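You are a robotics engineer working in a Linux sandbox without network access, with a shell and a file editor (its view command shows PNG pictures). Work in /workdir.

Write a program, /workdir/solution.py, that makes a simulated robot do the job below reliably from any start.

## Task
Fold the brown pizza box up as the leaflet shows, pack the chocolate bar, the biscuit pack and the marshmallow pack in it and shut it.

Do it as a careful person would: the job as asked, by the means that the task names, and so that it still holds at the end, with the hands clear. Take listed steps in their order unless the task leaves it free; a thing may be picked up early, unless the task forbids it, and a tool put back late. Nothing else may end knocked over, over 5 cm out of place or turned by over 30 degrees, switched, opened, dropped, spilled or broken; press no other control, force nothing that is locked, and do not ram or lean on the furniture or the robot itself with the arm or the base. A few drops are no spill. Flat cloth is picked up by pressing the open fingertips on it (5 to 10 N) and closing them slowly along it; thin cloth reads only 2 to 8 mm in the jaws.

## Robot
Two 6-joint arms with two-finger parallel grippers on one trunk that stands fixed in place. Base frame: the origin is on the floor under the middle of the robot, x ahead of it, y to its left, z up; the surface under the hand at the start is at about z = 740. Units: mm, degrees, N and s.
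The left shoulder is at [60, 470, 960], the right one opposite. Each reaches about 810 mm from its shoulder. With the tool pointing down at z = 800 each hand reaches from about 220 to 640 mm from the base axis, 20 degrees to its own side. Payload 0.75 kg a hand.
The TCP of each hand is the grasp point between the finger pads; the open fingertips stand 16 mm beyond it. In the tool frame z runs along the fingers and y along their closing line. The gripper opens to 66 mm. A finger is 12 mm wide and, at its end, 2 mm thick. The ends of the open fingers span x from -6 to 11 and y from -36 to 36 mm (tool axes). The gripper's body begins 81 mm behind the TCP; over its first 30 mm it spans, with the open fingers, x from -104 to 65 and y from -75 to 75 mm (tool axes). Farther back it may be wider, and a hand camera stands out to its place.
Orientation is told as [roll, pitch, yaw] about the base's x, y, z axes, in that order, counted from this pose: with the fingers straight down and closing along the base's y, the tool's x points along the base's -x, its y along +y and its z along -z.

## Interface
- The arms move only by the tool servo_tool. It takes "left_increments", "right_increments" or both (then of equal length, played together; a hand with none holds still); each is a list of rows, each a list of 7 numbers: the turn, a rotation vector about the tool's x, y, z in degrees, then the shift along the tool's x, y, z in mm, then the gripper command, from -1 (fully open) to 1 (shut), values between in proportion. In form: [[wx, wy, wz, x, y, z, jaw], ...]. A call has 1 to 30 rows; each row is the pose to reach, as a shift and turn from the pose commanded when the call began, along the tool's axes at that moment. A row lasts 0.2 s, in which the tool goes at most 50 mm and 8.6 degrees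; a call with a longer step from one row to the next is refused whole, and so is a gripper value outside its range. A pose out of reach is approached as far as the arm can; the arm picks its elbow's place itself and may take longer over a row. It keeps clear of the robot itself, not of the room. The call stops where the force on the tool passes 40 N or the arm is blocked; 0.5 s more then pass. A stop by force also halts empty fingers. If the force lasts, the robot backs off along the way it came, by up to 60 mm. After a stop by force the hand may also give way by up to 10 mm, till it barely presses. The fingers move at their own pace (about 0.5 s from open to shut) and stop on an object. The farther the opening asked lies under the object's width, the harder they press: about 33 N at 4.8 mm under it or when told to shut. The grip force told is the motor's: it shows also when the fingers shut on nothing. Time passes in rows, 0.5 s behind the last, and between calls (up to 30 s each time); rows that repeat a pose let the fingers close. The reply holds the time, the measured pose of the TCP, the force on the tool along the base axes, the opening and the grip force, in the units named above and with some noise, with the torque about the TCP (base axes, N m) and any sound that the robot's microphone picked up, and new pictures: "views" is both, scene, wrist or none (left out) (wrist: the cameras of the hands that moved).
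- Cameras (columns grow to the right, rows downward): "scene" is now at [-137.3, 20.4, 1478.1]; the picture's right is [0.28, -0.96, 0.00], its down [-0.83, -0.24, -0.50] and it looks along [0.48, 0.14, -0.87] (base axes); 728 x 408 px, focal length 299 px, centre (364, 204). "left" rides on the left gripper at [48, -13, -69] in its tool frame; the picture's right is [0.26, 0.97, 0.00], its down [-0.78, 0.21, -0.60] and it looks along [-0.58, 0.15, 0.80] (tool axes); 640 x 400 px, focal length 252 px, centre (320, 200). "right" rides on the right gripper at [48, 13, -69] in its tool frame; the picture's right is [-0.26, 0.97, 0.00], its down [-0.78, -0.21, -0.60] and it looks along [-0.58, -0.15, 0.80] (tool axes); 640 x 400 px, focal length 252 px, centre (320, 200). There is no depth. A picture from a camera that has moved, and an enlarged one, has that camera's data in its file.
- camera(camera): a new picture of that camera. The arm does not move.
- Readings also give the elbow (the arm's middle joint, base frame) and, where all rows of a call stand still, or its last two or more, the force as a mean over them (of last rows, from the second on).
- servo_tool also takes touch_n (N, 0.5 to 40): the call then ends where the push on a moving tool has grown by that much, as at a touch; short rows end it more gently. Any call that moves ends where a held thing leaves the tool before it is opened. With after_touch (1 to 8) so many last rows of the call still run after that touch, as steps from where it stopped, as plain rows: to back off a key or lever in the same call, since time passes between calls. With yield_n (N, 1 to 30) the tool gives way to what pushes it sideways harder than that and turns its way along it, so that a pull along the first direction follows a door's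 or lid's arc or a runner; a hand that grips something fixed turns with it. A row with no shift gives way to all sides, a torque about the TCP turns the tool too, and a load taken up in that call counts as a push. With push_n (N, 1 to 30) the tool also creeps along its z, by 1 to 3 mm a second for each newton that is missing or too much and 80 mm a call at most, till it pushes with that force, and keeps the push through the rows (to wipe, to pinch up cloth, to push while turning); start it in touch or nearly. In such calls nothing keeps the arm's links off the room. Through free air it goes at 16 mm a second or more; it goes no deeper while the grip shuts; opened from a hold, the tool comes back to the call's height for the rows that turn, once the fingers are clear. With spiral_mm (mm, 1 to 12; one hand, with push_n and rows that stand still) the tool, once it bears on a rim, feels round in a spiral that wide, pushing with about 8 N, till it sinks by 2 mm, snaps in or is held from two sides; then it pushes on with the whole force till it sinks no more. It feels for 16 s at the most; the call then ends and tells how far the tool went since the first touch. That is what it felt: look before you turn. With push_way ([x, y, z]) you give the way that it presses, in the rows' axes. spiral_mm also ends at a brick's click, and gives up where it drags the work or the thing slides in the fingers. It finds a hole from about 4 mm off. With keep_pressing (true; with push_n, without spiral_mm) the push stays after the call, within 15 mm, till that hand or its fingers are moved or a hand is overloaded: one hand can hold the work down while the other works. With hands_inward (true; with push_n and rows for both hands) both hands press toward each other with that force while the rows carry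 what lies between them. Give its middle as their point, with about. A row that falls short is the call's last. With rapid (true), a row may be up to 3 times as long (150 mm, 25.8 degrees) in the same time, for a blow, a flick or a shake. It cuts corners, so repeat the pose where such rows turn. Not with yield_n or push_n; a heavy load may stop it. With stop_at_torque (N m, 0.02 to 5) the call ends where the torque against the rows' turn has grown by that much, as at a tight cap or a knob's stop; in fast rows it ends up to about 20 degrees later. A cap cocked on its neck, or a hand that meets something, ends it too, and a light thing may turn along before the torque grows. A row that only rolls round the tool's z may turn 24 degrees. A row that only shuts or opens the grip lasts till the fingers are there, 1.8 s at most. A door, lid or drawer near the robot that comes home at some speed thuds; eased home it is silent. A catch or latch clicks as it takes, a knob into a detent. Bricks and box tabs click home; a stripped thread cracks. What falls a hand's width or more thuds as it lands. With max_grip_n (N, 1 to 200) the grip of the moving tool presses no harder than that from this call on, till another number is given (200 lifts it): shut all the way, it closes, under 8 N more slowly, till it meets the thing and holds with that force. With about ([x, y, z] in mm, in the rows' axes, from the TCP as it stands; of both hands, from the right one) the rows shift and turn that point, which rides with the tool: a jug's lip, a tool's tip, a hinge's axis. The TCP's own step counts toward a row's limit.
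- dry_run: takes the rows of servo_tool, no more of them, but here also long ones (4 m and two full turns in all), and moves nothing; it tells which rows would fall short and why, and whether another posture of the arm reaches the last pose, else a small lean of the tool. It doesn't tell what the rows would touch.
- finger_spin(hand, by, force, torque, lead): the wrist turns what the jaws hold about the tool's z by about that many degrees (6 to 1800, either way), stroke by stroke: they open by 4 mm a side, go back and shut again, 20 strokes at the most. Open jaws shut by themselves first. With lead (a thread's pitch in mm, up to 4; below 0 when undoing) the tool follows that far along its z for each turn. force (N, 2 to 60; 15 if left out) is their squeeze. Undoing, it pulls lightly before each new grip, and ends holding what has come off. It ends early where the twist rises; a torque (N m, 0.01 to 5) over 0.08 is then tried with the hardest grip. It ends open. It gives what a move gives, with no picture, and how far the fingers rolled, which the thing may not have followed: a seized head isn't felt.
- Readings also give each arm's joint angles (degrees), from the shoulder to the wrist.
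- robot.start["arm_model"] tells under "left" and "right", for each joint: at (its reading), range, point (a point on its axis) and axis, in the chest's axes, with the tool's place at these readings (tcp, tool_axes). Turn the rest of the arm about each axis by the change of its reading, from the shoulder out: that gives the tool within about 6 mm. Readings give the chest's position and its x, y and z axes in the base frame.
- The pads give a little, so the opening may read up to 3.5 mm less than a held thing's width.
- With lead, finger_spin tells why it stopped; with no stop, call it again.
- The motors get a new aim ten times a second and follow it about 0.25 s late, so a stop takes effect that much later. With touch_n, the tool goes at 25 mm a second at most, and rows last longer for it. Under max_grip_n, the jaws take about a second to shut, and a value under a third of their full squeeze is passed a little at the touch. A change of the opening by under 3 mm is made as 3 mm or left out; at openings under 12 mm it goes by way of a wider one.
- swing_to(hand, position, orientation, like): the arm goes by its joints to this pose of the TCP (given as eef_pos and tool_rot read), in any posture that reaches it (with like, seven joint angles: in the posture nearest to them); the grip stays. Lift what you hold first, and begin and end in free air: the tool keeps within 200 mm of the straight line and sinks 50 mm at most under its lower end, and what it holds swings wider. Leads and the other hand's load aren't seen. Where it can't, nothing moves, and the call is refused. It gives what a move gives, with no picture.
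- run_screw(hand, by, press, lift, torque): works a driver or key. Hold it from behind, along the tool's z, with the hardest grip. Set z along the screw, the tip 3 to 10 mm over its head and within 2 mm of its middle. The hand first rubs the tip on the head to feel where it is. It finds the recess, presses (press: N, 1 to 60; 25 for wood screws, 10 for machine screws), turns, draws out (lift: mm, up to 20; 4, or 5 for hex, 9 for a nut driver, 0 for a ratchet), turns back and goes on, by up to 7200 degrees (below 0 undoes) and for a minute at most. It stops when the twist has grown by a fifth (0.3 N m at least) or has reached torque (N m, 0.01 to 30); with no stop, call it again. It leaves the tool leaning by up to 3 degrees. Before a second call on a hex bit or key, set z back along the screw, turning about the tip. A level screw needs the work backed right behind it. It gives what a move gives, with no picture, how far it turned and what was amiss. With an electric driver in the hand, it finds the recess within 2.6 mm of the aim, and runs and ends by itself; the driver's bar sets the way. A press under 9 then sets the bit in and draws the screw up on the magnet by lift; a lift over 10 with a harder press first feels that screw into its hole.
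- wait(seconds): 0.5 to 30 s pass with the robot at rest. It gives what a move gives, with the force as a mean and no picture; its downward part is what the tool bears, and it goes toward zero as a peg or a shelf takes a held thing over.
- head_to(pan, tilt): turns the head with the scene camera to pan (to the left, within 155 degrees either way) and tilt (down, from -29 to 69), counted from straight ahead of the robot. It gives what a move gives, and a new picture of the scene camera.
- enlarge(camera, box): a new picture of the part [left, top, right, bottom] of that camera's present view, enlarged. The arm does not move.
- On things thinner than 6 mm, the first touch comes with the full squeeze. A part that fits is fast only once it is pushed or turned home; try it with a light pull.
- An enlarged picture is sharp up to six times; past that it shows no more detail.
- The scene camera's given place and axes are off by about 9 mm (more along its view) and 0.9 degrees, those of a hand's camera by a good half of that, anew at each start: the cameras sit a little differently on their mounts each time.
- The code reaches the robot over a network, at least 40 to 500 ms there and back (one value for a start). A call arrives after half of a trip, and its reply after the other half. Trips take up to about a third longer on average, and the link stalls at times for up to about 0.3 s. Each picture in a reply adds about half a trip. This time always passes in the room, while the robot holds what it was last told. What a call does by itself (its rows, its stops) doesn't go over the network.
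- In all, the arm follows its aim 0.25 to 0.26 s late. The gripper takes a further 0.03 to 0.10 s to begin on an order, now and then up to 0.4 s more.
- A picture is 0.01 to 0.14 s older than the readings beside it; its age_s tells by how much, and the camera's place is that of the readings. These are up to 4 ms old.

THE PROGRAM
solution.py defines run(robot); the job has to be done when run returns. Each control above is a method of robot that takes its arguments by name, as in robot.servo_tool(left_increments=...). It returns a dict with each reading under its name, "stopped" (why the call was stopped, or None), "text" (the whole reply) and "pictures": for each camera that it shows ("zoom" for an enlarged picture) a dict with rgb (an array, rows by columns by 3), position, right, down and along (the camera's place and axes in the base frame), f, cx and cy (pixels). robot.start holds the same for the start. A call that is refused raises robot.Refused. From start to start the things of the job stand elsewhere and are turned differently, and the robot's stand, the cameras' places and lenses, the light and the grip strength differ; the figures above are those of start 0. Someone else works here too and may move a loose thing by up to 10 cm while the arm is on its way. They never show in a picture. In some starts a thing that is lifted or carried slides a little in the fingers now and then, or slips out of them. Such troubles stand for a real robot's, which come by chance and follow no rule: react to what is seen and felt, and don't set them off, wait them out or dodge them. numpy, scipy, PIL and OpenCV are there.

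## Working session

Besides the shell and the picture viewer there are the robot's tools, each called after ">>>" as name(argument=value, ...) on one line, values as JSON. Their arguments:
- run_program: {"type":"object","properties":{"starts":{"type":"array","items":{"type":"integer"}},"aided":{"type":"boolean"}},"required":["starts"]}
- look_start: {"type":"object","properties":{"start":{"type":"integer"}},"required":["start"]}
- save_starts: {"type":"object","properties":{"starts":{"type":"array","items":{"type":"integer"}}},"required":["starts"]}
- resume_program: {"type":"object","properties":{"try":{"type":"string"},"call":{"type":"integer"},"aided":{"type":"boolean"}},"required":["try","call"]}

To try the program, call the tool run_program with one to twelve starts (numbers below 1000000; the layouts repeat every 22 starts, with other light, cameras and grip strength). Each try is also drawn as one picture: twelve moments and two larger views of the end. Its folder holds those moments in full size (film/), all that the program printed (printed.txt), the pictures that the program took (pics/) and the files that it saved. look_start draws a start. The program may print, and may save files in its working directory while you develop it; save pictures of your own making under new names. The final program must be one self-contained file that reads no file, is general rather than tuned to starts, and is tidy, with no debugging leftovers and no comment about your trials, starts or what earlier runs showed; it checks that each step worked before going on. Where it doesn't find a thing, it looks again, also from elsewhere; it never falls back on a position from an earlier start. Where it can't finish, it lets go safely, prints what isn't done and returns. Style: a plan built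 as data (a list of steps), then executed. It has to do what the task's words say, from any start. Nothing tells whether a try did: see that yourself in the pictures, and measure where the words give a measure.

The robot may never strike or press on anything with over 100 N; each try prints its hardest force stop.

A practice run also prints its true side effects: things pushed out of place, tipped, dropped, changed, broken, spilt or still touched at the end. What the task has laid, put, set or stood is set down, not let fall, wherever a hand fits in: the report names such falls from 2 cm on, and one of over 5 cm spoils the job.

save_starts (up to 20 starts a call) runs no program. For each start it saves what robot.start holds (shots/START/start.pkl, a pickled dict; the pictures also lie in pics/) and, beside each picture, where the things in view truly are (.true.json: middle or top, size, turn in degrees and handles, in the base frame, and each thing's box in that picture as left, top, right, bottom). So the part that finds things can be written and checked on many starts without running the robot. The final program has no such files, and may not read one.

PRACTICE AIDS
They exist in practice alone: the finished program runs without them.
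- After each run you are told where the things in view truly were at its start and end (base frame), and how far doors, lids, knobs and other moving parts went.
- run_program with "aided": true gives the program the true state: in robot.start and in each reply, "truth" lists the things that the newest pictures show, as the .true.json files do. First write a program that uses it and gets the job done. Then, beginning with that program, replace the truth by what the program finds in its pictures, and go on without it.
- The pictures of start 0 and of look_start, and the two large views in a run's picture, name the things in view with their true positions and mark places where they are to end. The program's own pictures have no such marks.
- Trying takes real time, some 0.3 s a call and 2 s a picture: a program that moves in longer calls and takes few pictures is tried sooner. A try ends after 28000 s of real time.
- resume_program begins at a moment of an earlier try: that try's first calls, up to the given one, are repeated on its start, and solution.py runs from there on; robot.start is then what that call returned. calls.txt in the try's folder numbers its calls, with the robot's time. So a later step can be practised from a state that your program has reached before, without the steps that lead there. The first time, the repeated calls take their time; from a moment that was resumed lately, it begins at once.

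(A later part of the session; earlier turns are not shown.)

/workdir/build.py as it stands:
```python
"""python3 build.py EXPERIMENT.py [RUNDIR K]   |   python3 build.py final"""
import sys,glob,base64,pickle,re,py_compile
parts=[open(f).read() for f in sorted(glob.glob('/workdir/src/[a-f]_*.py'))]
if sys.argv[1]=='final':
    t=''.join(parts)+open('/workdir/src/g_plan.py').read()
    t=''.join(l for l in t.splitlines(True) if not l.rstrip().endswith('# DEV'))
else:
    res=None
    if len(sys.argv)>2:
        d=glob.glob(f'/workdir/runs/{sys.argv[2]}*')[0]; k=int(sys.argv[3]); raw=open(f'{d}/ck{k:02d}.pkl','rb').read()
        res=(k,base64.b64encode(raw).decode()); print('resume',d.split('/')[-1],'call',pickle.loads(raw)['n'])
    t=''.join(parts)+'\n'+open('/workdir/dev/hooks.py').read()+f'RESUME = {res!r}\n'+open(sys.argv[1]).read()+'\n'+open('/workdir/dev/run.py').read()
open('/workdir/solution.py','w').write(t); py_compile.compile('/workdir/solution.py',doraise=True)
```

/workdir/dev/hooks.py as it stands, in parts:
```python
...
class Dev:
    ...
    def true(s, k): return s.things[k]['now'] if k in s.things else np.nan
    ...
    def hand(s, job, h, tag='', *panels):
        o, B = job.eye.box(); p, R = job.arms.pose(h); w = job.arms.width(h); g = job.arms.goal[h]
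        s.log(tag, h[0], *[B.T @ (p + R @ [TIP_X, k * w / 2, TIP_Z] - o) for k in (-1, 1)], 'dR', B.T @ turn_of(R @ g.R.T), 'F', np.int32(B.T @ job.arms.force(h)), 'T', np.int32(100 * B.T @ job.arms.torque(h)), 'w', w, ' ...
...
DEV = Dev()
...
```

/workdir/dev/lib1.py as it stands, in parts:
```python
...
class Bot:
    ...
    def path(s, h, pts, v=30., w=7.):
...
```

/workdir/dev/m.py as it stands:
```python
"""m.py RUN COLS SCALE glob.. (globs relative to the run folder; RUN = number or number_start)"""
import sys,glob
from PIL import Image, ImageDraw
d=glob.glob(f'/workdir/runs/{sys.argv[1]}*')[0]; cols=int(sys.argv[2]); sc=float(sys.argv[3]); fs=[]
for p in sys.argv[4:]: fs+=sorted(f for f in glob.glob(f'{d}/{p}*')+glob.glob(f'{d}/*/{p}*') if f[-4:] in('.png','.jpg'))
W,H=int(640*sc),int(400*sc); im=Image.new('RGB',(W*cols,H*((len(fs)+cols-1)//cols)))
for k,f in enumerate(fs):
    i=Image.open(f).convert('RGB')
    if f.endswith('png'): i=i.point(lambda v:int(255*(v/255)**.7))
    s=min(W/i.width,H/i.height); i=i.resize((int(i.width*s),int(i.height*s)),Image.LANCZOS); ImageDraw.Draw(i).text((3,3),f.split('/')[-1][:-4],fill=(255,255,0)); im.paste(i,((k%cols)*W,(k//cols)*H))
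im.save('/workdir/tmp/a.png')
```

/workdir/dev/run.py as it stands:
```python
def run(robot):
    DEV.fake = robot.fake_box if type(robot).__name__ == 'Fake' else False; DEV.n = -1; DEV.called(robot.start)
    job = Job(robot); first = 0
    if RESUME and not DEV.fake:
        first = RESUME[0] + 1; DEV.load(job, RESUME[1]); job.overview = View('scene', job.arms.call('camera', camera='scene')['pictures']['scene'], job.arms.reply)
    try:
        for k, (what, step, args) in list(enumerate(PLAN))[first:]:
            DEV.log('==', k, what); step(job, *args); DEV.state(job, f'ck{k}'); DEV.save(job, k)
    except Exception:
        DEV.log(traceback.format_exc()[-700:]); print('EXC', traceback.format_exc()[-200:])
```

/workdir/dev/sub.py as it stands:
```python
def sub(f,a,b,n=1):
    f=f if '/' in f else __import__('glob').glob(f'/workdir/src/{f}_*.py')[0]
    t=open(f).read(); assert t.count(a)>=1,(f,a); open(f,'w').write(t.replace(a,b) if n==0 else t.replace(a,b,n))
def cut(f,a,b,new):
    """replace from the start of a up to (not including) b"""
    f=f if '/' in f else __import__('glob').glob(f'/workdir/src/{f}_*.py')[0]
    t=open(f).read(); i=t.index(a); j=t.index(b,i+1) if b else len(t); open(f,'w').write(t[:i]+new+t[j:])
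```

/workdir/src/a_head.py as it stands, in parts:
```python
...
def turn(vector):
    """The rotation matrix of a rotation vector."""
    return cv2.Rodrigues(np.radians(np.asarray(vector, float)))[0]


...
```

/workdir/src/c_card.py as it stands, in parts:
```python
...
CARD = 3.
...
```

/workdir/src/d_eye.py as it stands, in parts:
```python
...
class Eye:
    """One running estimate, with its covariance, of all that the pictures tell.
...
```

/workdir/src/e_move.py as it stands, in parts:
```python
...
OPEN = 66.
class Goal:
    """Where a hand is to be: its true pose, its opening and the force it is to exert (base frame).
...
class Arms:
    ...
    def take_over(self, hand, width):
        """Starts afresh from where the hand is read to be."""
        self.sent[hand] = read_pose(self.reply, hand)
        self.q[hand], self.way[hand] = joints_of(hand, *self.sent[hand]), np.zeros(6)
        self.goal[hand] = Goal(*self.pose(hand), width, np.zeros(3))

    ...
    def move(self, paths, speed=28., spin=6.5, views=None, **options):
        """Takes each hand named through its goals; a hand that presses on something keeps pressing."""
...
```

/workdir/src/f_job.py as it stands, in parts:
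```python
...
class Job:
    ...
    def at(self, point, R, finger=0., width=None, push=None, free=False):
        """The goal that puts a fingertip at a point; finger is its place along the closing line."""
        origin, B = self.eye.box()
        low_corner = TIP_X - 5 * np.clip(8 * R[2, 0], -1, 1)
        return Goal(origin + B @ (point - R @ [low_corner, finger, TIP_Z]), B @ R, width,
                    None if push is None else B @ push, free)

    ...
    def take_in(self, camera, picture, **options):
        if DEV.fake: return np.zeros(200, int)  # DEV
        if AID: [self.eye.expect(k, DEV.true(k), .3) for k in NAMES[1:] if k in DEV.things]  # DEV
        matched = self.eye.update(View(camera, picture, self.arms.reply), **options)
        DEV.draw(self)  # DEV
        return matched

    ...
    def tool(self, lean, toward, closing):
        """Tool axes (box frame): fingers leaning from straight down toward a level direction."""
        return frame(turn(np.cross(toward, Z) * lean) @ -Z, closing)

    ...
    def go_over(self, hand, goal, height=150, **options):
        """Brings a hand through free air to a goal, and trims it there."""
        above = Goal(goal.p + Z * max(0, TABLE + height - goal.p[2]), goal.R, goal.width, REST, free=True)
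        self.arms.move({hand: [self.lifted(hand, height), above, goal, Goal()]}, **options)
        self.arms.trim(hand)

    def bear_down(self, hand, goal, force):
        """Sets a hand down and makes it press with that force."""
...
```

>>> run_program(starts=[14], aided=true)

```text
start 14: the program ran to its end; ended at 83 s after 32 calls; force stops 1, the hardest at 40 N; side effects: treat box right side is still touched; picture: runs/029_start14/film.png
truly, at the start (base frame, mm): brown pizza box middle [388.0, -53.0, 741.0], turned -176.0 degrees; chocolate bar middle [351.0, 333.0, 748.0], turned -100.0 degrees; brown pizza box inside top [388.0, -54.0, 743.0], turned -176.0 degrees; biscuit pack middle [461.0, 275.0, 751.0], turned -115.0 degrees; marshmallow pack middle [577.0, 292.0, 751.0], turned 71.0 degrees; brown pizza box right side middle [271.0, -61.0, 741.0], turned to 0.0 degrees (shut 90.0, open 0.0); brown pizza box right back ear middle [280.0, -183.0, 741.0], turned to 0.0 degrees (shut 90.0, open 0.0); brown pizza box right front ear middle [262.0, 61.0, 741.0], turned to -0.0 degrees (shut 90.0, open 0.0); brown pizza box front wall middle [379.0, 69.0, 741.0], turned to -0.0 degrees (shut 90.0, open 0.0); brown pizza box back wall middle [397.0, -174.0, 741.0], turned to -0.0 degrees (shut 90.0, open 0.0); brown pizza box wall top middle [376.0, 98.0, 741.0], turned to -0.0 degrees (shut 90.0, open 0.0); brown pizza box inner wall middle [374.0, 127.0, 741.0], turned to 0.0 degrees (shut 90.0, open 0.0); brown pizza box left side middle [505.0, -44.0, 741.0], turned to 0.0 degrees (shut 90.0, open 0.0); brown pizza box right lid wing middle [299.0, -303.0, 741.0], turned to 0.0 degrees (shut 90.0, open 0.0); brown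 pizza box left back ear middle [514.0, -165.0, 741.0], turned to 0.0 degrees (shut 90.0, open 0.0); brown pizza box left front ear middle [495.0, 78.0, 741.0], turned to -0.0 degrees (shut 90.0, open 0.0)
truly, at the end (base frame, mm): brown pizza box middle [409.0, -39.0, 741.0], turned -175.0 degrees; chocolate bar middle [351.0, 333.0, 748.0], turned -100.0 degrees; brown pizza box inside top [409.0, -41.0, 743.0], turned -175.0 degrees; biscuit pack middle [461.0, 275.0, 751.0], turned -115.0 degrees; marshmallow pack middle [577.0, 292.0, 751.0], turned 71.0 degrees; brown pizza box right side middle [314.0, -47.0, 767.0], turned to 80.6 degrees (shut 90.0, open 0.0); brown pizza box right back ear middle [324.0, -168.0, 767.0], turned to -0.0 degrees (shut 90.0, open 0.0); brown pizza box back wall middle [419.0, -161.0, 741.0], turned to 0.0 degrees (shut 90.0, open 0.0); brown pizza box right front ear middle [304.0, 75.0, 767.0], turned to -0.0 degrees (shut 90.0, open 0.0); brown pizza box front wall middle [400.0, 82.0, 741.0], turned to 0.0 degrees (shut 90.0, open 0.0); brown pizza box right lid wing middle [322.0, -290.0, 742.0], turned to 0.0 degrees (shut 90.0, open 0.0); brown pizza box wall top middle [397.0, 111.0, 741.0], turned to 0.0 degrees (shut 90.0, open 0.0); brown pizza box lid middle [428.0, -278.0, 741.0], turned to -0.0 degrees (shut 90.0, open 0.0); brown pizza box left side middle [526.0, -30.0, 741.0], turned to 0.0 degrees (shut 90.0, open 0.0); brown pizza box left back ear middle [536.0, -152.0, 742.0], turned to 0.0 degrees (shut 90.0, open 0.0); brown pizza box inner wall middle [395.0, 140.0, 741.0], turned to 0.0 degrees (shut 90.0, open 0.0)
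truly, parts that move: brown pizza box right side turns from 90 (shut) to 0 (open) degrees: 0 at the start, 0 to 80.6 on the way, 80.6 at the end; brown pizza box right back ear turns from 90 (shut) to 0 (open) degrees: 0 at the start, 0 to 0 on the way, -0 at the end; brown pizza box right front ear turns from 90 (shut) to 0 (open) degrees: -0 at the start, -0 to -0 on the way, -0 at the end; brown pizza box front wall turns from 90 (shut) to 0 (open) degrees: -0 at the start, -0 to -0 on the way, 0 at the end; brown pizza box back wall turns from 90 (shut) to 0 (open) degrees: -0 at the start, -0 to -0 on the way, 0 at the end; brown pizza box wall top turns from 90 (shut) to 0 (open) degrees: -0 at the start, -0 to -0 on the way, 0 at the end; brown pizza box inner wall turns from 90 (shut) to 0 (open) degrees: 0 at the start, 0 to 0 on the way, 0 at the end; brown pizza box left side turns from 90 (shut) to 0 (open) degrees: 0 at the start, 0 to 0 on the way, 0 at the end
EXC <run_path>.Failed: a move was stopped: stopped in row 6 (right hand): the force on the tool passed its limit at 40 N (the readings are from after the stop); the commanded pose is now the measured one
```

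```bash
cd /workdir; tail -n +13 runs/029*/log.txt | cut -c1-160
```

```text
8 right 163 [ 1.2  0.4 -0.6 -4.6  0.9  0.5  2.   1.4  4.1  0.3  0.2  0.1]
9 ck1 box [390.4 -56.  184. ] 0.98 [388.0, -53.0, 741.0] 184.0 0 
9 == 2 near
9 base [ 0.  0. -1.] [1. 0. 0.]
13 seat r [82.7 48.4  1.6] [148.7  48.4  -1.1] dR [ 0.7 -0.  -0. ] F [-1 -3 18] T [11 56  0] w 66.0 g 0.1 rs 0.0
14 level -2.6 r [82.8 48.3  1.6] [148.7  48.6  -1.3] dR [ 0.7 -0.2  0.2] F [-2 -2 15] T [ 7 47  0] w 66.0 g 0.1 rs 0.0
15 level -2.8 r [82.8 48.3  1.6] [148.7  48.7  -1.3] dR [ 0.6 -0.3  0.3] F [-1 -2 17] T [ 0 59  0] w 66.0 g 0.2 rs 0.0
16 level -3.1 r [82.6 48.3  1.7] [148.5  49.   -1.8] dR [ 0.7 -0.   0.6] F [-2 -1 16] T [ 7 49 10] w 66.0 g 0.0 rs 0.0
17 level -3.3 r [82.6 48.3  1.8] [148.5  49.2  -1.9] dR [ 0.8 -0.1  0.7] F [-1 -4 16] T [16 57  5] w 66.0 g 0.0 rs 0.0
18 closed 61.1 r [83.6 48.6  1.4] [143.   49.4  -1.9] dR [ 1.  -0.1  0.7] F [-1 -2 17] T [20 47  7] w 59.5 g 9.0 rs 0.0
19 rolled 59.0 35.0 r [83.7 48.6  1.9] [135.2  49.3  26.8] dR [1.1 0.9 1.3] F [ 5  4 22] T [-4 69  8] w 57.2 g 9.2 rs 34.3
20 seat r [83.1 48.1  1.6] [149.1  48.6   1.6] dR [0.7 0.  0.5] F [-2 -3 19] T [16 51  0] w 66.0 g 0.1 rs 11.8
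21 closed 59.1 r [83.6 48.5  1.6] [142.1  49.    1.4] dR [0.7 0.2 0.6] F [ 0 -1 15] T [-5 42  5] w 58.5 g 9.1 rs 11.8
22 rolled 56.1 49.0 r [83.9 48.5  2.1] [133.7  49.   26.8] dR [1.2 0.6 1.2] F [ 5  5 24] T [ 5 69  7] w 55.6 g 8.2 rs 43.3
23 seat r [83.4 48.3  1.7] [149.1  48.7   1.7] dR [ 0.9 -0.1  0.4] F [-3 -4 16] T [18 50  5] w 65.7 g 0.2 rs 16.9
24 closed 54.2 r [84.1 48.3  1.4] [140.7  48.9   1.6] dR [ 1.  -0.2  0.6] F [ 2  0 20] T [19 59  7] w 56.6 g 8.4 rs 16.9
25 rolled 49.8 64.0 r [84.3 48.5  1.9] [132.2  49.1  25.8] dR [1.2 0.5 1.3] F [ 8  8 26] T [ 8 62  2] w 53.6 g 8.8 rs 48.2
26 seat r [82.7 47.5  1.7] [148.4  48.    1.6] dR [0.5 0.  0.5] F [-2 -3 17] T [10 44  5] w 65.7 g 0.0 rs 20.1
27 closed 46.0 r [83.4 47.8  1.5] [138.6  48.3   1.9] dR [ 1.  -0.4  0.5] F [ 3  2 22] T [13 64  1] w 55.2 g 10.0 rs 20.1
28 rolled 41.2 73.0 r [83.2 47.7  2. ] [132.7  48.4  20.7] dR [1.4 0.3 1.3] F [ 9  8 28] T [ 0 63 -1] w 52.9 g 8.4 rs 44.6
30 squeezed r [80.5 45.6  1.6] [134.8  46.2   2.6] dR [ 1.6 -1.   0.6] F [ 9  4 26] T [ 20  45 -10] w 54.3 g 11.7 rs 22.1
31 pinched r [84.5 36.3 21.6] [98.8 36.5 21.3] dR [-0.9  1.1  0.8] F [ 1  1 14] T [ 3 45 -1] w 14.3 g 32.2 rs 51.8
32    STOP stopped in row 6 (right hand): the force on the tool passed its limit at 40 N (the readings are from after the stop); th
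32 job, f'ck{k}'); DEV.save(job, k)
                            ~~~~^^^^^^^^^^^^
  File "solution.py", line 718, in stand_side
    arms.move({hand: [self.at(foot, base, push=-14 * Z), self.at(foot + .5 * Z, turn(axis * 18) @ base), Goal()]}, spin=3, views='wrist')
    ~~~~~~~~~^^^^^^^^^^^^^^^^^^^^^^^^^^^^^^^^^^^^^^^^^^^^^^^^^^^^^^^^^^^^^^^^^^^^^^^^^^^^^^^^^^^^^^^^^^^^^^^^^^^^^^^^^^^^^^^^^^^^^^^^^^^^
  File "solution.py", line 518, in move
    raise Failed(f'a move was stopped: {reply["stopped"]}')
<run_path>.Failed: a move was stopped: stopped in row 6 (right hand): the force on the tool passed its limit at 40 N (the readings are from after the stop); the
```

```bash
cd /workdir
cat > dev/x3.py <<'E'
def curve(self, name, sign, hand):
    arms, out = self.arms, sign * X
    crease = np.array([91.5 * sign, 45, 0]); axis = np.cross(out, Z); base = self.tool(25, -Y, X); finger = -np.sign(base[:, 1] @ out)
    pin, angles = crease - 9.5 * out + CARD * Z, np.arange(0., 120)
    edge = (51.5 - 1.5j) * np.exp(1j * np.radians(angles)) + 9.5 - 1.5j
    def jaws(roll):
        l = edge * np.exp(-1j * np.radians(roll)); return l.real, l.imag
    def goal(roll, width, command=None, lift=0.): return self.at(pin + lift * Z, turn(axis * roll) @ base, finger * width / 2, command)
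    st = lambda t: DEV.hand(self, hand, t, name)
    self.go_over(hand, goal(-2.6, OPEN, OPEN, 20), views='wrist'); self.take_in(hand, arms.reply['pictures'][hand])
    self.bear_down(hand, goal(-2.9, OPEN), 20); rest = 0
    for top, dwell in ((28, 0), (16, 15), (40, 0), (50, 0), (50, 0), (50, 0)):
        roll = -2.9 if rest < 6 else 0.
        width, height = [np.interp(rest, angles, v) for v in jaws(roll)]
        arms.move({hand: [goal(roll, width - 2, width - 8), Goal(), Goal(), Goal()]}, max_grip_n=10 if rest < 6 else 16); path = []
        for roll in np.arange(roll + 3, top + 1, 3):
            W, H = jaws(roll); angle = angles[abs(H - height)[:110].argmin()]; width = np.interp(angle, angles, W); path.append(goal(roll, width - 2, width - 8))
        arms.move({hand: path + [Goal()]}, views='wrist'); st(f'rolled {width:.1f} {angle}')
        if dwell: arms.move({hand: [Goal()] * 5 * dwell}, views='wrist'); st('dwelt')
        arms.move({hand: [goal(roll, w, w) for w in np.arange(width, OPEN, 4)] + [goal(roll, OPEN, OPEN), Goal(), Goal()]}, views='wrist'); st('opened')
        arms.move({hand: [goal(0, OPEN), Goal(), Goal()]}, spin=4, views='wrist'); st('rest')
        rest = DEV.true(name) if not DEV.fake else rest + 10
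        if rest > 44: break
    arms.move({hand: [goal(0, w, w - 3) for w in (56, 46, 40, 34, 28, 22, 16)] + [Goal()]}, max_grip_n=24, views='wrist'); st('squeezed')
    if arms.width(hand) > 25: return
    for t, w in ((0, 12), (15, 11), (30, 10), (45, 9)):
        arms.move({hand: [goal(0, 30, 30), goal(0, w, w - 3), goal(t, w), Goal(), Goal()]}, speed=4, spin=3, max_grip_n=200, views='wrist'); st('bent')
        arms.move({hand: [goal(0, w), goal(0, 30, 30), goal(0, 45, 45), goal(0, 60, 60), Goal(), Goal()]}, spin=3, views='wrist'); st('rest')
PLAN = [('survey', Job.survey, ()), ('calibrate', Job.calibrate, ()), ('near', curve, ('right side', 1, 'right'))]
E
python3 build.py dev/x3.py 029 1 && python3 dev/fake2.py 14
```

```text
resume 029_start14 call 9
start 14 calls 44 pics 32 s 106  
```

>>> resume_program(try="029_start14", call=9, aided=true)

```text
start 14: the program ran to its end; ended at 129 s after 34 calls; force stops 0; side effects: treat box is still touched; treat box right side is still touched; picture: runs/030_start14/film.png
truly, at the start (base frame, mm): brown pizza box middle [388.0, -53.0, 741.0], turned -176.0 degrees; chocolate bar middle [351.0, 333.0, 748.0], turned -100.0 degrees; brown pizza box inside top [388.0, -54.0, 743.0], turned -176.0 degrees; biscuit pack middle [461.0, 275.0, 751.0], turned -115.0 degrees; marshmallow pack middle [577.0, 292.0, 751.0], turned 71.0 degrees; brown pizza box right side middle [271.0, -61.0, 741.0], turned to 0.0 degrees (shut 90.0, open 0.0); brown pizza box right back ear middle [280.0, -183.0, 741.0], turned to 0.0 degrees (shut 90.0, open 0.0); brown pizza box right front ear middle [262.0, 61.0, 741.0], turned to -0.0 degrees (shut 90.0, open 0.0); brown pizza box front wall middle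 [379.0, 69.0, 741.0], turned to -0.0 degrees (shut 90.0, open 0.0); brown pizza box back wall middle [397.0, -174.0, 741.0], turned to -0.0 degrees (shut 90.0, open 0.0); brown pizza box wall top middle [376.0, 98.0, 741.0], turned to -0.0 degrees (shut 90.0, open 0.0); brown pizza box inner wall middle [374.0, 127.0, 741.0], turned to 0.0 degrees (shut 90.0, open 0.0); brown pizza box left side middle [505.0, -44.0, 741.0], turned to 0.0 degrees (shut 90.0, open 0.0); brown pizza box right lid wing middle [299.0, -303.0, 741.0], turned to 0.0 degrees (shut 90.0, open 0.0); brown pizza box left back ear middle [514.0, -165.0, 741.0], turned to 0.0 degrees (shut 90.0, open 0.0); brown pizza box left front ear middle [495.0, 78.0, 741.0], turned to -0.0 degrees (shut 90.0, open 0.0)
truly, at the end (base frame, mm): brown pizza box middle [387.0, -51.0, 741.0], turned -176.0 degrees; chocolate bar middle [351.0, 333.0, 748.0], turned -100.0 degrees; brown pizza box inside top [387.0, -53.0, 743.0], turned -176.0 degrees; biscuit pack middle [461.0, 275.0, 751.0], turned -115.0 degrees; marshmallow pack middle [577.0, 292.0, 751.0], turned 71.0 degrees; brown pizza box right side middle [290.0, -58.0, 767.0], turned to 78.2 degrees (shut 90.0, open 0.0); brown pizza box right back ear middle [298.0, -179.0, 766.0], turned to 0.0 degrees (shut 90.0, open 0.0); brown pizza box back wall middle [395.0, -174.0, 741.0], turned to 0.0 degrees (shut 90.0, open 0.0); brown pizza box right front ear middle [282.0, 64.0, 766.0], turned to -0.0 degrees (shut 90.0, open 0.0); brown pizza box front wall middle [379.0, 71.0, 742.0], turned to 0.0 degrees (shut 90.0, open 0.0); brown pizza box right lid wing middle [296.0, -301.0, 742.0], turned to 0.0 degrees (shut 90.0, open 0.0); brown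 pizza box lid middle [402.0, -290.0, 741.0], turned to -0.0 degrees (shut 90.0, open 0.0); brown pizza box left side middle [504.0, -44.0, 742.0], turned to 0.0 degrees (shut 90.0, open 0.0); brown pizza box wall top middle [377.0, 99.0, 742.0], turned to -0.0 degrees (shut 90.0, open 0.0); brown pizza box left back ear middle [511.0, -165.0, 742.0], turned to 0.0 degrees (shut 90.0, open 0.0); brown pizza box inner wall middle [375.0, 128.0, 742.0], turned to -0.0 degrees (shut 90.0, open 0.0)
truly, parts that move: brown pizza box right side turns from 90 (shut) to 0 (open) degrees: 0 at the start, 0 to 83.4 on the way, 78.2 at the end; brown pizza box right back ear turns from 90 (shut) to 0 (open) degrees: 0 at the start, 0 to 0 on the way, 0 at the end; brown pizza box right front ear turns from 90 (shut) to 0 (open) degrees: -0 at the start, -0 to -0 on the way, -0 at the end; brown pizza box front wall turns from 90 (shut) to 0 (open) degrees: -0 at the start, -0 to 0.2 on the way, 0 at the end; brown pizza box back wall turns from 90 (shut) to 0 (open) degrees: -0 at the start, -0 to 0.1 on the way, 0 at the end; brown pizza box wall top turns from 90 (shut) to 0 (open) degrees: -0 at the start, -0 to -0 on the way, -0 at the end; brown pizza box inner wall turns from 90 (shut) to 0 (open) degrees: 0 at the start, 0 to 0 on the way, -0 at the end; brown pizza box left side turns from 90 (shut) to 0 (open) degrees: 0 at the start, 0 to 0 on the way, 0 at the end
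EXC  raise Failed(f'a move was stopped: {reply["stopped"]}')
<run_path>.Failed: a move was stopped: stopped in row 6 (right hand): the held thing left the tool; the commanded pose is now the measured one
```

```bash
cd /workdir; cut -c1-160 runs/030*/log.txt | sed 's/dR \[[^]]*\]//'
```

```text
10 == 2 near
16 rolled 59.0 35.0 r [83.7 42.7  4. ] [134.5  44.6  28.3]  F [ 4  3 22] T [ 0 66 -9] w 56.4 g 9.7 rs 34.5
17 opened r [83.4 42.7  4.1] [141.5  44.   32.4]  F [ 1  1 18] T [ 7 32  5] w 64.6 g 0.0 rs 12.2
18 rest r [84.4 42.8  4. ] [150.4  44.9   3.3]  F [ 1  0 19] T [-7 64 -4] w 66.0 g 0.1 rs 12.2
20 rolled 58.9 30.0 r [87. 43.  4.] [139.6  44.8  17.2]  F [ 3  3 20] T [ 5 60 -5] w 54.3 g 11.4 rs 29.3
23 dwelt r [86.9 42.7  3.9] [139.4  44.5  17.2]  F [ 2  3 20] T [ 9 59 -2] w 54.2 g 11.2 rs 29.2
24 opened r [85.4 42.3  3.9] [147.9  44.   19.7]  F [ 1  1 19] T [ 3 52 -2] w 64.5 g 0.1 rs 12.7
25 rest r [85.7 42.3  3.5] [150.8  44.    3.1]  F [ 0  1 20] T [ 7 56  2] w 65.1 g 0.1 rs 12.7
27 rolled 55.6 58.0 r [88.2 42.9  4.1] [126.8  44.3  34. ]  F [ 7  5 24] T [ 5 35 12] w 48.8 g 7.8 rs 52.7
28 opened r [87.6 42.6  4.1] [137.   42.7  43.4]  F [ 4  2 24] T [16  5  1] w 63.1 g 0.1 rs 24.4
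29 rest r [88.6 42.6  3.6] [153.7  44.5   3.7]  F [ 3  4 22] T [11 53 -6] w 65.1 g 0.0 rs 24.4
31 rolled 49.3 81.0 r [90.4 42.5  4.7] [120.7  44.2  37.2]  F [10 10 29] T [-22  18  21] w 44.5 g 14.6 rs 67.7
32 opened r [87.4 41.4  3.5] [130.   41.8  49.1]  F [ 6  4 25] T [ 8 21 -6] w 62.4 g 0.0 rs 32.0
33 rest r [88.8 41.4  3.7] [154.   43.8   3.2]  F [ 3  1 21] T [  0  64 -11] w 65.3 g 0.1 rs 32.0
35 rolled 45.1 89.0 r [90.  42.5  4.8] [117.8  43.7  34.9]  F [11  8 30] T [-9 10 13] w 41.0 g 15.0 rs 76.3
36 opened r [87.2 41.2  3.4] [130.   41.5  49.4]  F [ 7  4 24] T [10 25 -3] w 62.9 g 0.0 rs 37.7
37 rest r [88.4 41.4  3.7] [153.5  43.5   3.7]  F [ 2  4 21] T [15 59  1] w 65.1 g 0.1 rs 37.7
39 rolled 41.5 95.0 r [89.2 42.1  4.9] [114.6  42.7  32.3]  F [ 8  7 30] T [-5 -3 16] w 37.4 g 14.4 rs 83.4
40 opened r [87.1 41.8  3.3] [129.5  41.8  49.5]  F [ 5  4 25] T [18  2  7] w 62.7 g 0.0 rs 42.5
41 rest r [88.6 41.8  3.7] [153.5  43.8   3.5]  F [ 4  4 23] T [  5  57 -15] w 65.0 g 0.0 rs 42.5
42 squeezed r [91.1 42.   3.4] [104.8  42.3   3.5]  F [ 5  5 21] T [16 33 -8] w 13.7 g 0.1 rs 72.4
43    STOP stopped in row 6 (right hand): the held thing left the tool; the commanded pose is now the measured one
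43   DEV.log('==', k, what); step(job, *args); DEV.state(job, f'ck{k}'); DEV.save(job, k)
                            ~~~~^^^^^^^^^^^^
  File "solution.py", line 793, in curve
    arms.move({hand: [goal(0, 30, 30), goal(0, w, w - 3), goal(t, w), Goal(), Goal()]}, speed=4, spin=3, max_grip_n=200, views='wrist'); st('bent')
    ~~~~~~~~~^^^^^^^^^^^^^^^^^^^^^^^^^^^^^^^^^^^^^^^^^^^^^^^^^^^^^^^^^^^^^^^^^^^^^^^^^^^^^^^^^^^^^^^^^^^^^^^^^^^^^^^^^^^^^^^^^^^^^^^^^^
  File "solution.py", line 518, in move
    raise Failed(f'a move was stopped: {reply["stopped"]}')
<run_path>.Failed: a move was stopped: stopped in row 6 (right hand): the held thing left the tool; the commanded pose is now the measured one
```

```bash
cd /workdir; tail -3 runs/030*/calls.txt | cut -c1-150; head -3 runs/030*/calls.txt | cut -c1-150
cat > dev/x4.py <<'E'
def curve(self, name, sign, hand):
    arms, out = self.arms, sign * X
    if not DEV.fake:
        arms.take_over(hand, 30); self.eye.x[Eye.BOX] += [-1, 2, 0]
    crease = np.array([91.5 * sign, 45, 0]); axis = np.cross(out, Z); base = self.tool(20, -Y, X); finger = -np.sign(base[:, 1] @ out)
    pin = crease - 3 * out + CARD * Z
    def goal(roll, width, command=None, lift=0., push=None): return self.at(pin + lift * Z, turn(axis * roll) @ base, finger * width / 2, command, push)
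    st = lambda t: DEV.hand(self, hand, t, name)
    def mv(*g, **k):
        for _ in range(3):
            try: return arms.move({hand: list(g)}, views='wrist', **k)
            except Failed: g = g[-3:]
    mv(goal(0, 30, 30, push=-12 * Z), Goal(), Goal())
    for t, dwell in ((0, 0), (10, 0), (20, 0), (20, 25), (20, 0), (35, 0), (50, 0), (58, 0)):
        mv(goal(0, 30, 30, push=-12 * Z), goal(0, 16, 16), goal(0, 3, 0), Goal(), Goal(), speed=5, max_grip_n=200)
        mv(goal(t, 3, push=-12 * Z), Goal(), Goal(), spin=3); st(('bent', t))
        if dwell: mv(*[Goal()] * 5 * dwell); st('dwelt')
        mv(goal(0, 3, push=-12 * Z), Goal(), Goal(), spin=3); mv(goal(0, 30, 30, push=-12 * Z), goal(0, 45, 45), goal(0, 60, 60), Goal(), Goal()); st('rest')
    mv(*[Goal()] * 100); st('later')
PLAN = [('survey', Job.survey, ()), ('calibrate', Job.calibrate, ()), ('near', curve, ('right side', 1, 'right'))]
E
python3 build.py dev/x4.py 029 1 && python3 dev/fake2.py 14
```

```text
41 124.4 s servo_tool
42 127.0 s servo_tool
43 129.3 s servo_tool
1 4.4 s servo_tool
2 5.6 s head_to
3 6.4 s enlarge
resume 029_start14 call 9
start 14 calls 50 pics 41 s 131 40r:table741 44r:table726 45r:table736 3
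```

```bash
cd /workdir; sed -i 's/, (58, 0))/)/; s/self.tool(20, -Y, X)/self.tool(15, -Y, X)/' dev/x4.py; python3 build.py dev/x4.py 029 1 && python3 dev/fake2.py 14
```

```text
resume 029_start14 call 9
start 14 calls 46 pics 37 s 119 40r:table744 1
```

>>> resume_program(try="030_start14", call=43, aided=true)

```text
start 14: the program ran to its end; ended at 252 s after 39 calls; force stops 0; side effects: treat box is still touched; picture: runs/031_start14/film.png
truly, at the start (base frame, mm): brown pizza box middle [388.0, -53.0, 741.0], turned -176.0 degrees; chocolate bar middle [351.0, 333.0, 748.0], turned -100.0 degrees; brown pizza box inside top [388.0, -54.0, 743.0], turned -176.0 degrees; biscuit pack middle [461.0, 275.0, 751.0], turned -115.0 degrees; marshmallow pack middle [577.0, 292.0, 751.0], turned 71.0 degrees; brown pizza box right side middle [271.0, -61.0, 741.0], turned to 0.0 degrees (shut 90.0, open 0.0); brown pizza box right back ear middle [280.0, -183.0, 741.0], turned to 0.0 degrees (shut 90.0, open 0.0); brown pizza box right front ear middle [262.0, 61.0, 741.0], turned to -0.0 degrees (shut 90.0, open 0.0); brown pizza box front wall middle [379.0, 69.0, 741.0], turned to -0.0 degrees (shut 90.0, open 0.0); brown pizza box back wall middle [397.0, -174.0, 741.0], turned to -0.0 degrees (shut 90.0, open 0.0); brown pizza box wall top middle [376.0, 98.0, 741.0], turned to -0.0 degrees (shut 90.0, open 0.0); brown pizza box inner wall middle [374.0, 127.0, 741.0], turned to 0.0 degrees (shut 90.0, open 0.0); brown pizza box left side middle [505.0, -44.0, 741.0], turned to 0.0 degrees (shut 90.0, open 0.0); brown pizza box right lid wing middle [299.0, -303.0, 741.0], turned to 0.0 degrees (shut 90.0, open 0.0); brown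 pizza box left back ear middle [514.0, -165.0, 741.0], turned to 0.0 degrees (shut 90.0, open 0.0); brown pizza box left front ear middle [495.0, 78.0, 741.0], turned to -0.0 degrees (shut 90.0, open 0.0)
truly, at the end (base frame, mm): brown pizza box middle [387.0, -38.0, 741.0], turned -176.0 degrees; chocolate bar middle [351.0, 333.0, 748.0], turned -100.0 degrees; biscuit pack middle [461.0, 275.0, 751.0], turned -115.0 degrees; marshmallow pack middle [577.0, 292.0, 751.0], turned 71.0 degrees; brown pizza box right side middle [286.0, -45.0, 766.0], turned to 69.3 degrees (shut 90.0, open 0.0); brown pizza box right back ear middle [295.0, -166.0, 765.0], turned to -0.4 degrees (shut 90.0, open 0.0); brown pizza box back wall middle [396.0, -160.0, 741.0], turned to 0.0 degrees (shut 90.0, open 0.0); brown pizza box right front ear middle [277.0, 77.0, 765.0], turned to -0.0 degrees (shut 90.0, open 0.0); brown pizza box right lid wing middle [298.0, -288.0, 742.0], turned to 0.0 degrees (shut 90.0, open 0.0); brown pizza box lid middle [404.0, -276.0, 741.0], turned to -0.0 degrees (shut 90.0, open 0.0); brown pizza box front wall middle [378.0, 84.0, 742.0], turned to 0.2 degrees (shut 90.0, open 0.0); brown pizza box left side middle [504.0, -29.0, 742.0], turned to 0.7 degrees (shut 90.0, open 0.0); brown pizza box wall top middle [376.0, 113.0, 742.0], turned to -0.0 degrees (shut 90.0, open 0.0); brown pizza box left back ear middle [512.0, -150.0, 742.0], turned to 0.9 degrees (shut 90.0, open 0.0); brown pizza box inner wall middle [374.0, 141.0, 742.0], turned to -0.0 degrees (shut 90.0, open 0.0); brown pizza box left lid wing middle [511.0, -272.0, 742.0], turned to 0.1 degrees (shut 90.0, open 0.0)
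truly, parts that move: brown pizza box right side turns from 90 (shut) to 0 (open) degrees: 0 at the start, 0 to 119.6 on the way, 69.3 at the end; brown pizza box right back ear turns from 90 (shut) to 0 (open) degrees: 0 at the start, -0.4 to 0 on the way, -0.4 at the end; brown pizza box right front ear turns from 90 (shut) to 0 (open) degrees: -0 at the start, -0 to -0 on the way, -0 at the end; brown pizza box front wall turns from 90 (shut) to 0 (open) degrees: -0 at the start, -0 to 0.3 on the way, 0.2 at the end; brown pizza box back wall turns from 90 (shut) to 0 (open) degrees: -0 at the start, -0 to 0.1 on the way, 0 at the end; brown pizza box wall top turns from 90 (shut) to 0 (open) degrees: -0 at the start, -0 to -0 on the way, -0 at the end; brown pizza box inner wall turns from 90 (shut) to 0 (open) degrees: 0 at the start, 0 to 0 on the way, -0 at the end; brown pizza box left side turns from 90 (shut) to 0 (open) degrees: 0 at the start, 0 to 0.7 on the way, 0.7 at the end
```

```bash
cd /workdir; cut -c1-160 runs/031*/log.txt | sed 's/dR \[[^]]*\]//'
```

```text
0    STOP stopped in row 6 (right hand): the held thing left the tool; the commanded pose is now the measured one
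10 == 2 near
13 ('bent', 0) r [94.7 42.5  2.6] [96.7 42.5  2.6]  F [5 3 7] T [ -5  19 -14] w 2.0 g 29.0 rs 89.4
15 rest r [83.8 45.4  2.9] [143.7  44.8   2.7]  F [-2  0  3] T [ 2 28  5] w 59.9 g 0.9 rs 49.5
17 ('bent', 10) r [95.5 42.   2.7] [97.5 42.   3. ]  F [4 2 5] T [  5  35 -19] w 2.0 g 32.3 rs 98.0
19 rest r [82.2 45.3  2.8] [142.3  45.    2.4]  F [-3 -1  4] T [7 7 4] w 60.1 g 1.1 rs 53.8
21 ('bent', 20) r [94.4 41.5  2.7] [96.6 41.5  3.5]  F [6 2 8] T [ 24  47 -10] w 2.3 g 30.3 rs 104.9
23 rest r [81.9 45.3  2.8] [142.7  44.4   2.5]  F [-3  0  5] T [ 3 37 -2] w 60.8 g 0.7 rs 57.9
25 ('bent', 20) r [95.  40.6  2.6] [97.  40.6  3.3]  F [5 3 9] T [ 28  46 -12] w 2.1 g 31.9 rs 106.1
30 dwelt r [93.5 40.4  2.7] [95.2 40.4  3.4]  F [3 1 8] T [ 21  17 -12] w 1.8 g 31.5 rs 108.7
32 rest r [82.  44.2  2.9] [142.6  43.8   2.1]  F [-5 -2  7] T [16 20 12] w 60.6 g 0.8 rs 63.7
34 ('bent', 20) r [94.6 41.6  2.5] [96.6 41.6  3.3]  F [ 6  4 11] T [ 38  43 -14] w 2.1 g 31.6 rs 106.3
36 rest r [82.8 44.7  2.7] [143.3  44.4   2.5]  F [-3  0  5] T [-5 31  2] w 60.5 g 1.4 rs 63.7
38 ('bent', 35) r [89.4 39.5  3. ] [92.4 39.6  5. ]  F [5 1 9] T [ 44 147 -12] w 3.6 g 32.1 rs 115.6
40 rest r [82.9 45.5  2.8] [143.4  45.2   2.3]  F [-2  0  3] T [-2 35  4] w 60.5 g 1.4 rs 66.0
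42 ('bent', 50) r [86.  36.6  2.7] [94.3 36.9 12.1]  F [ 6  2 15] T [ 21 169 -15] w 12.6 g 31.4 rs 119.6
44 rest r [84.  45.7  3. ] [144.2  45.3   2.7]  F [-2  0  3] T [-1 28  3] w 60.2 g 0.8 rs 69.3
48 later r [84.4 45.8  2.8] [144.6  45.4   2.6]  F [-2  0  4] T [ 5 21  4] w 60.2 g 0.9 rs 69.3
48 ck2 box [389.4 -54.  184. ] 0.98 [387.0, -38.0, 741.0] 184.0 0 rs -0~0/69
```

```bash
cd /workdir && ls && wc -l src/*.py dev/*.py
```

```text
__pycache__
build.py
dev
mk.sh
pics
runs
shots
solution.py
src
start0
tmp
    42 src/a_head.py
    55 src/b_arm.py
    82 src/c_card.py
   227 src/d_eye.py
   115 src/e_move.py
   204 src/f_job.py
    20 dev/body.py
    17 dev/cal1.py
    44 dev/cal2.py
    64 dev/cal3.py
    24 dev/e1.py
    26 dev/e10.py
    21 dev/e11.py
    25 dev/e12.py
    23 dev/e13.py
    37 dev/e14.py
    20 dev/e15.py
    28 dev/e2.py
    24 dev/e3.py
    26 dev/e4.py
    26 dev/e5.py
    26 dev/e6.py
    24 dev/e7.py
    30 dev/e8.py
    42 dev/e9.py
    50 dev/fake.py
    48 dev/fake2.py
    39 dev/hooks.py
    18 dev/ident.py
    19 dev/kin.py
   115 dev/lib0.py
   136 dev/lib1.py
    11 dev/m.py
   101 dev/model.py
    19 dev/mont.py
    10 dev/run.py
     7 dev/sub.py
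     8 dev/t.py
    17 dev/t1.py
    13 dev/vis0.py
    26 dev/x1.py
     2 dev/x2.py
    29 dev/x3.py
    20 dev/x4.py
  1960 total
```

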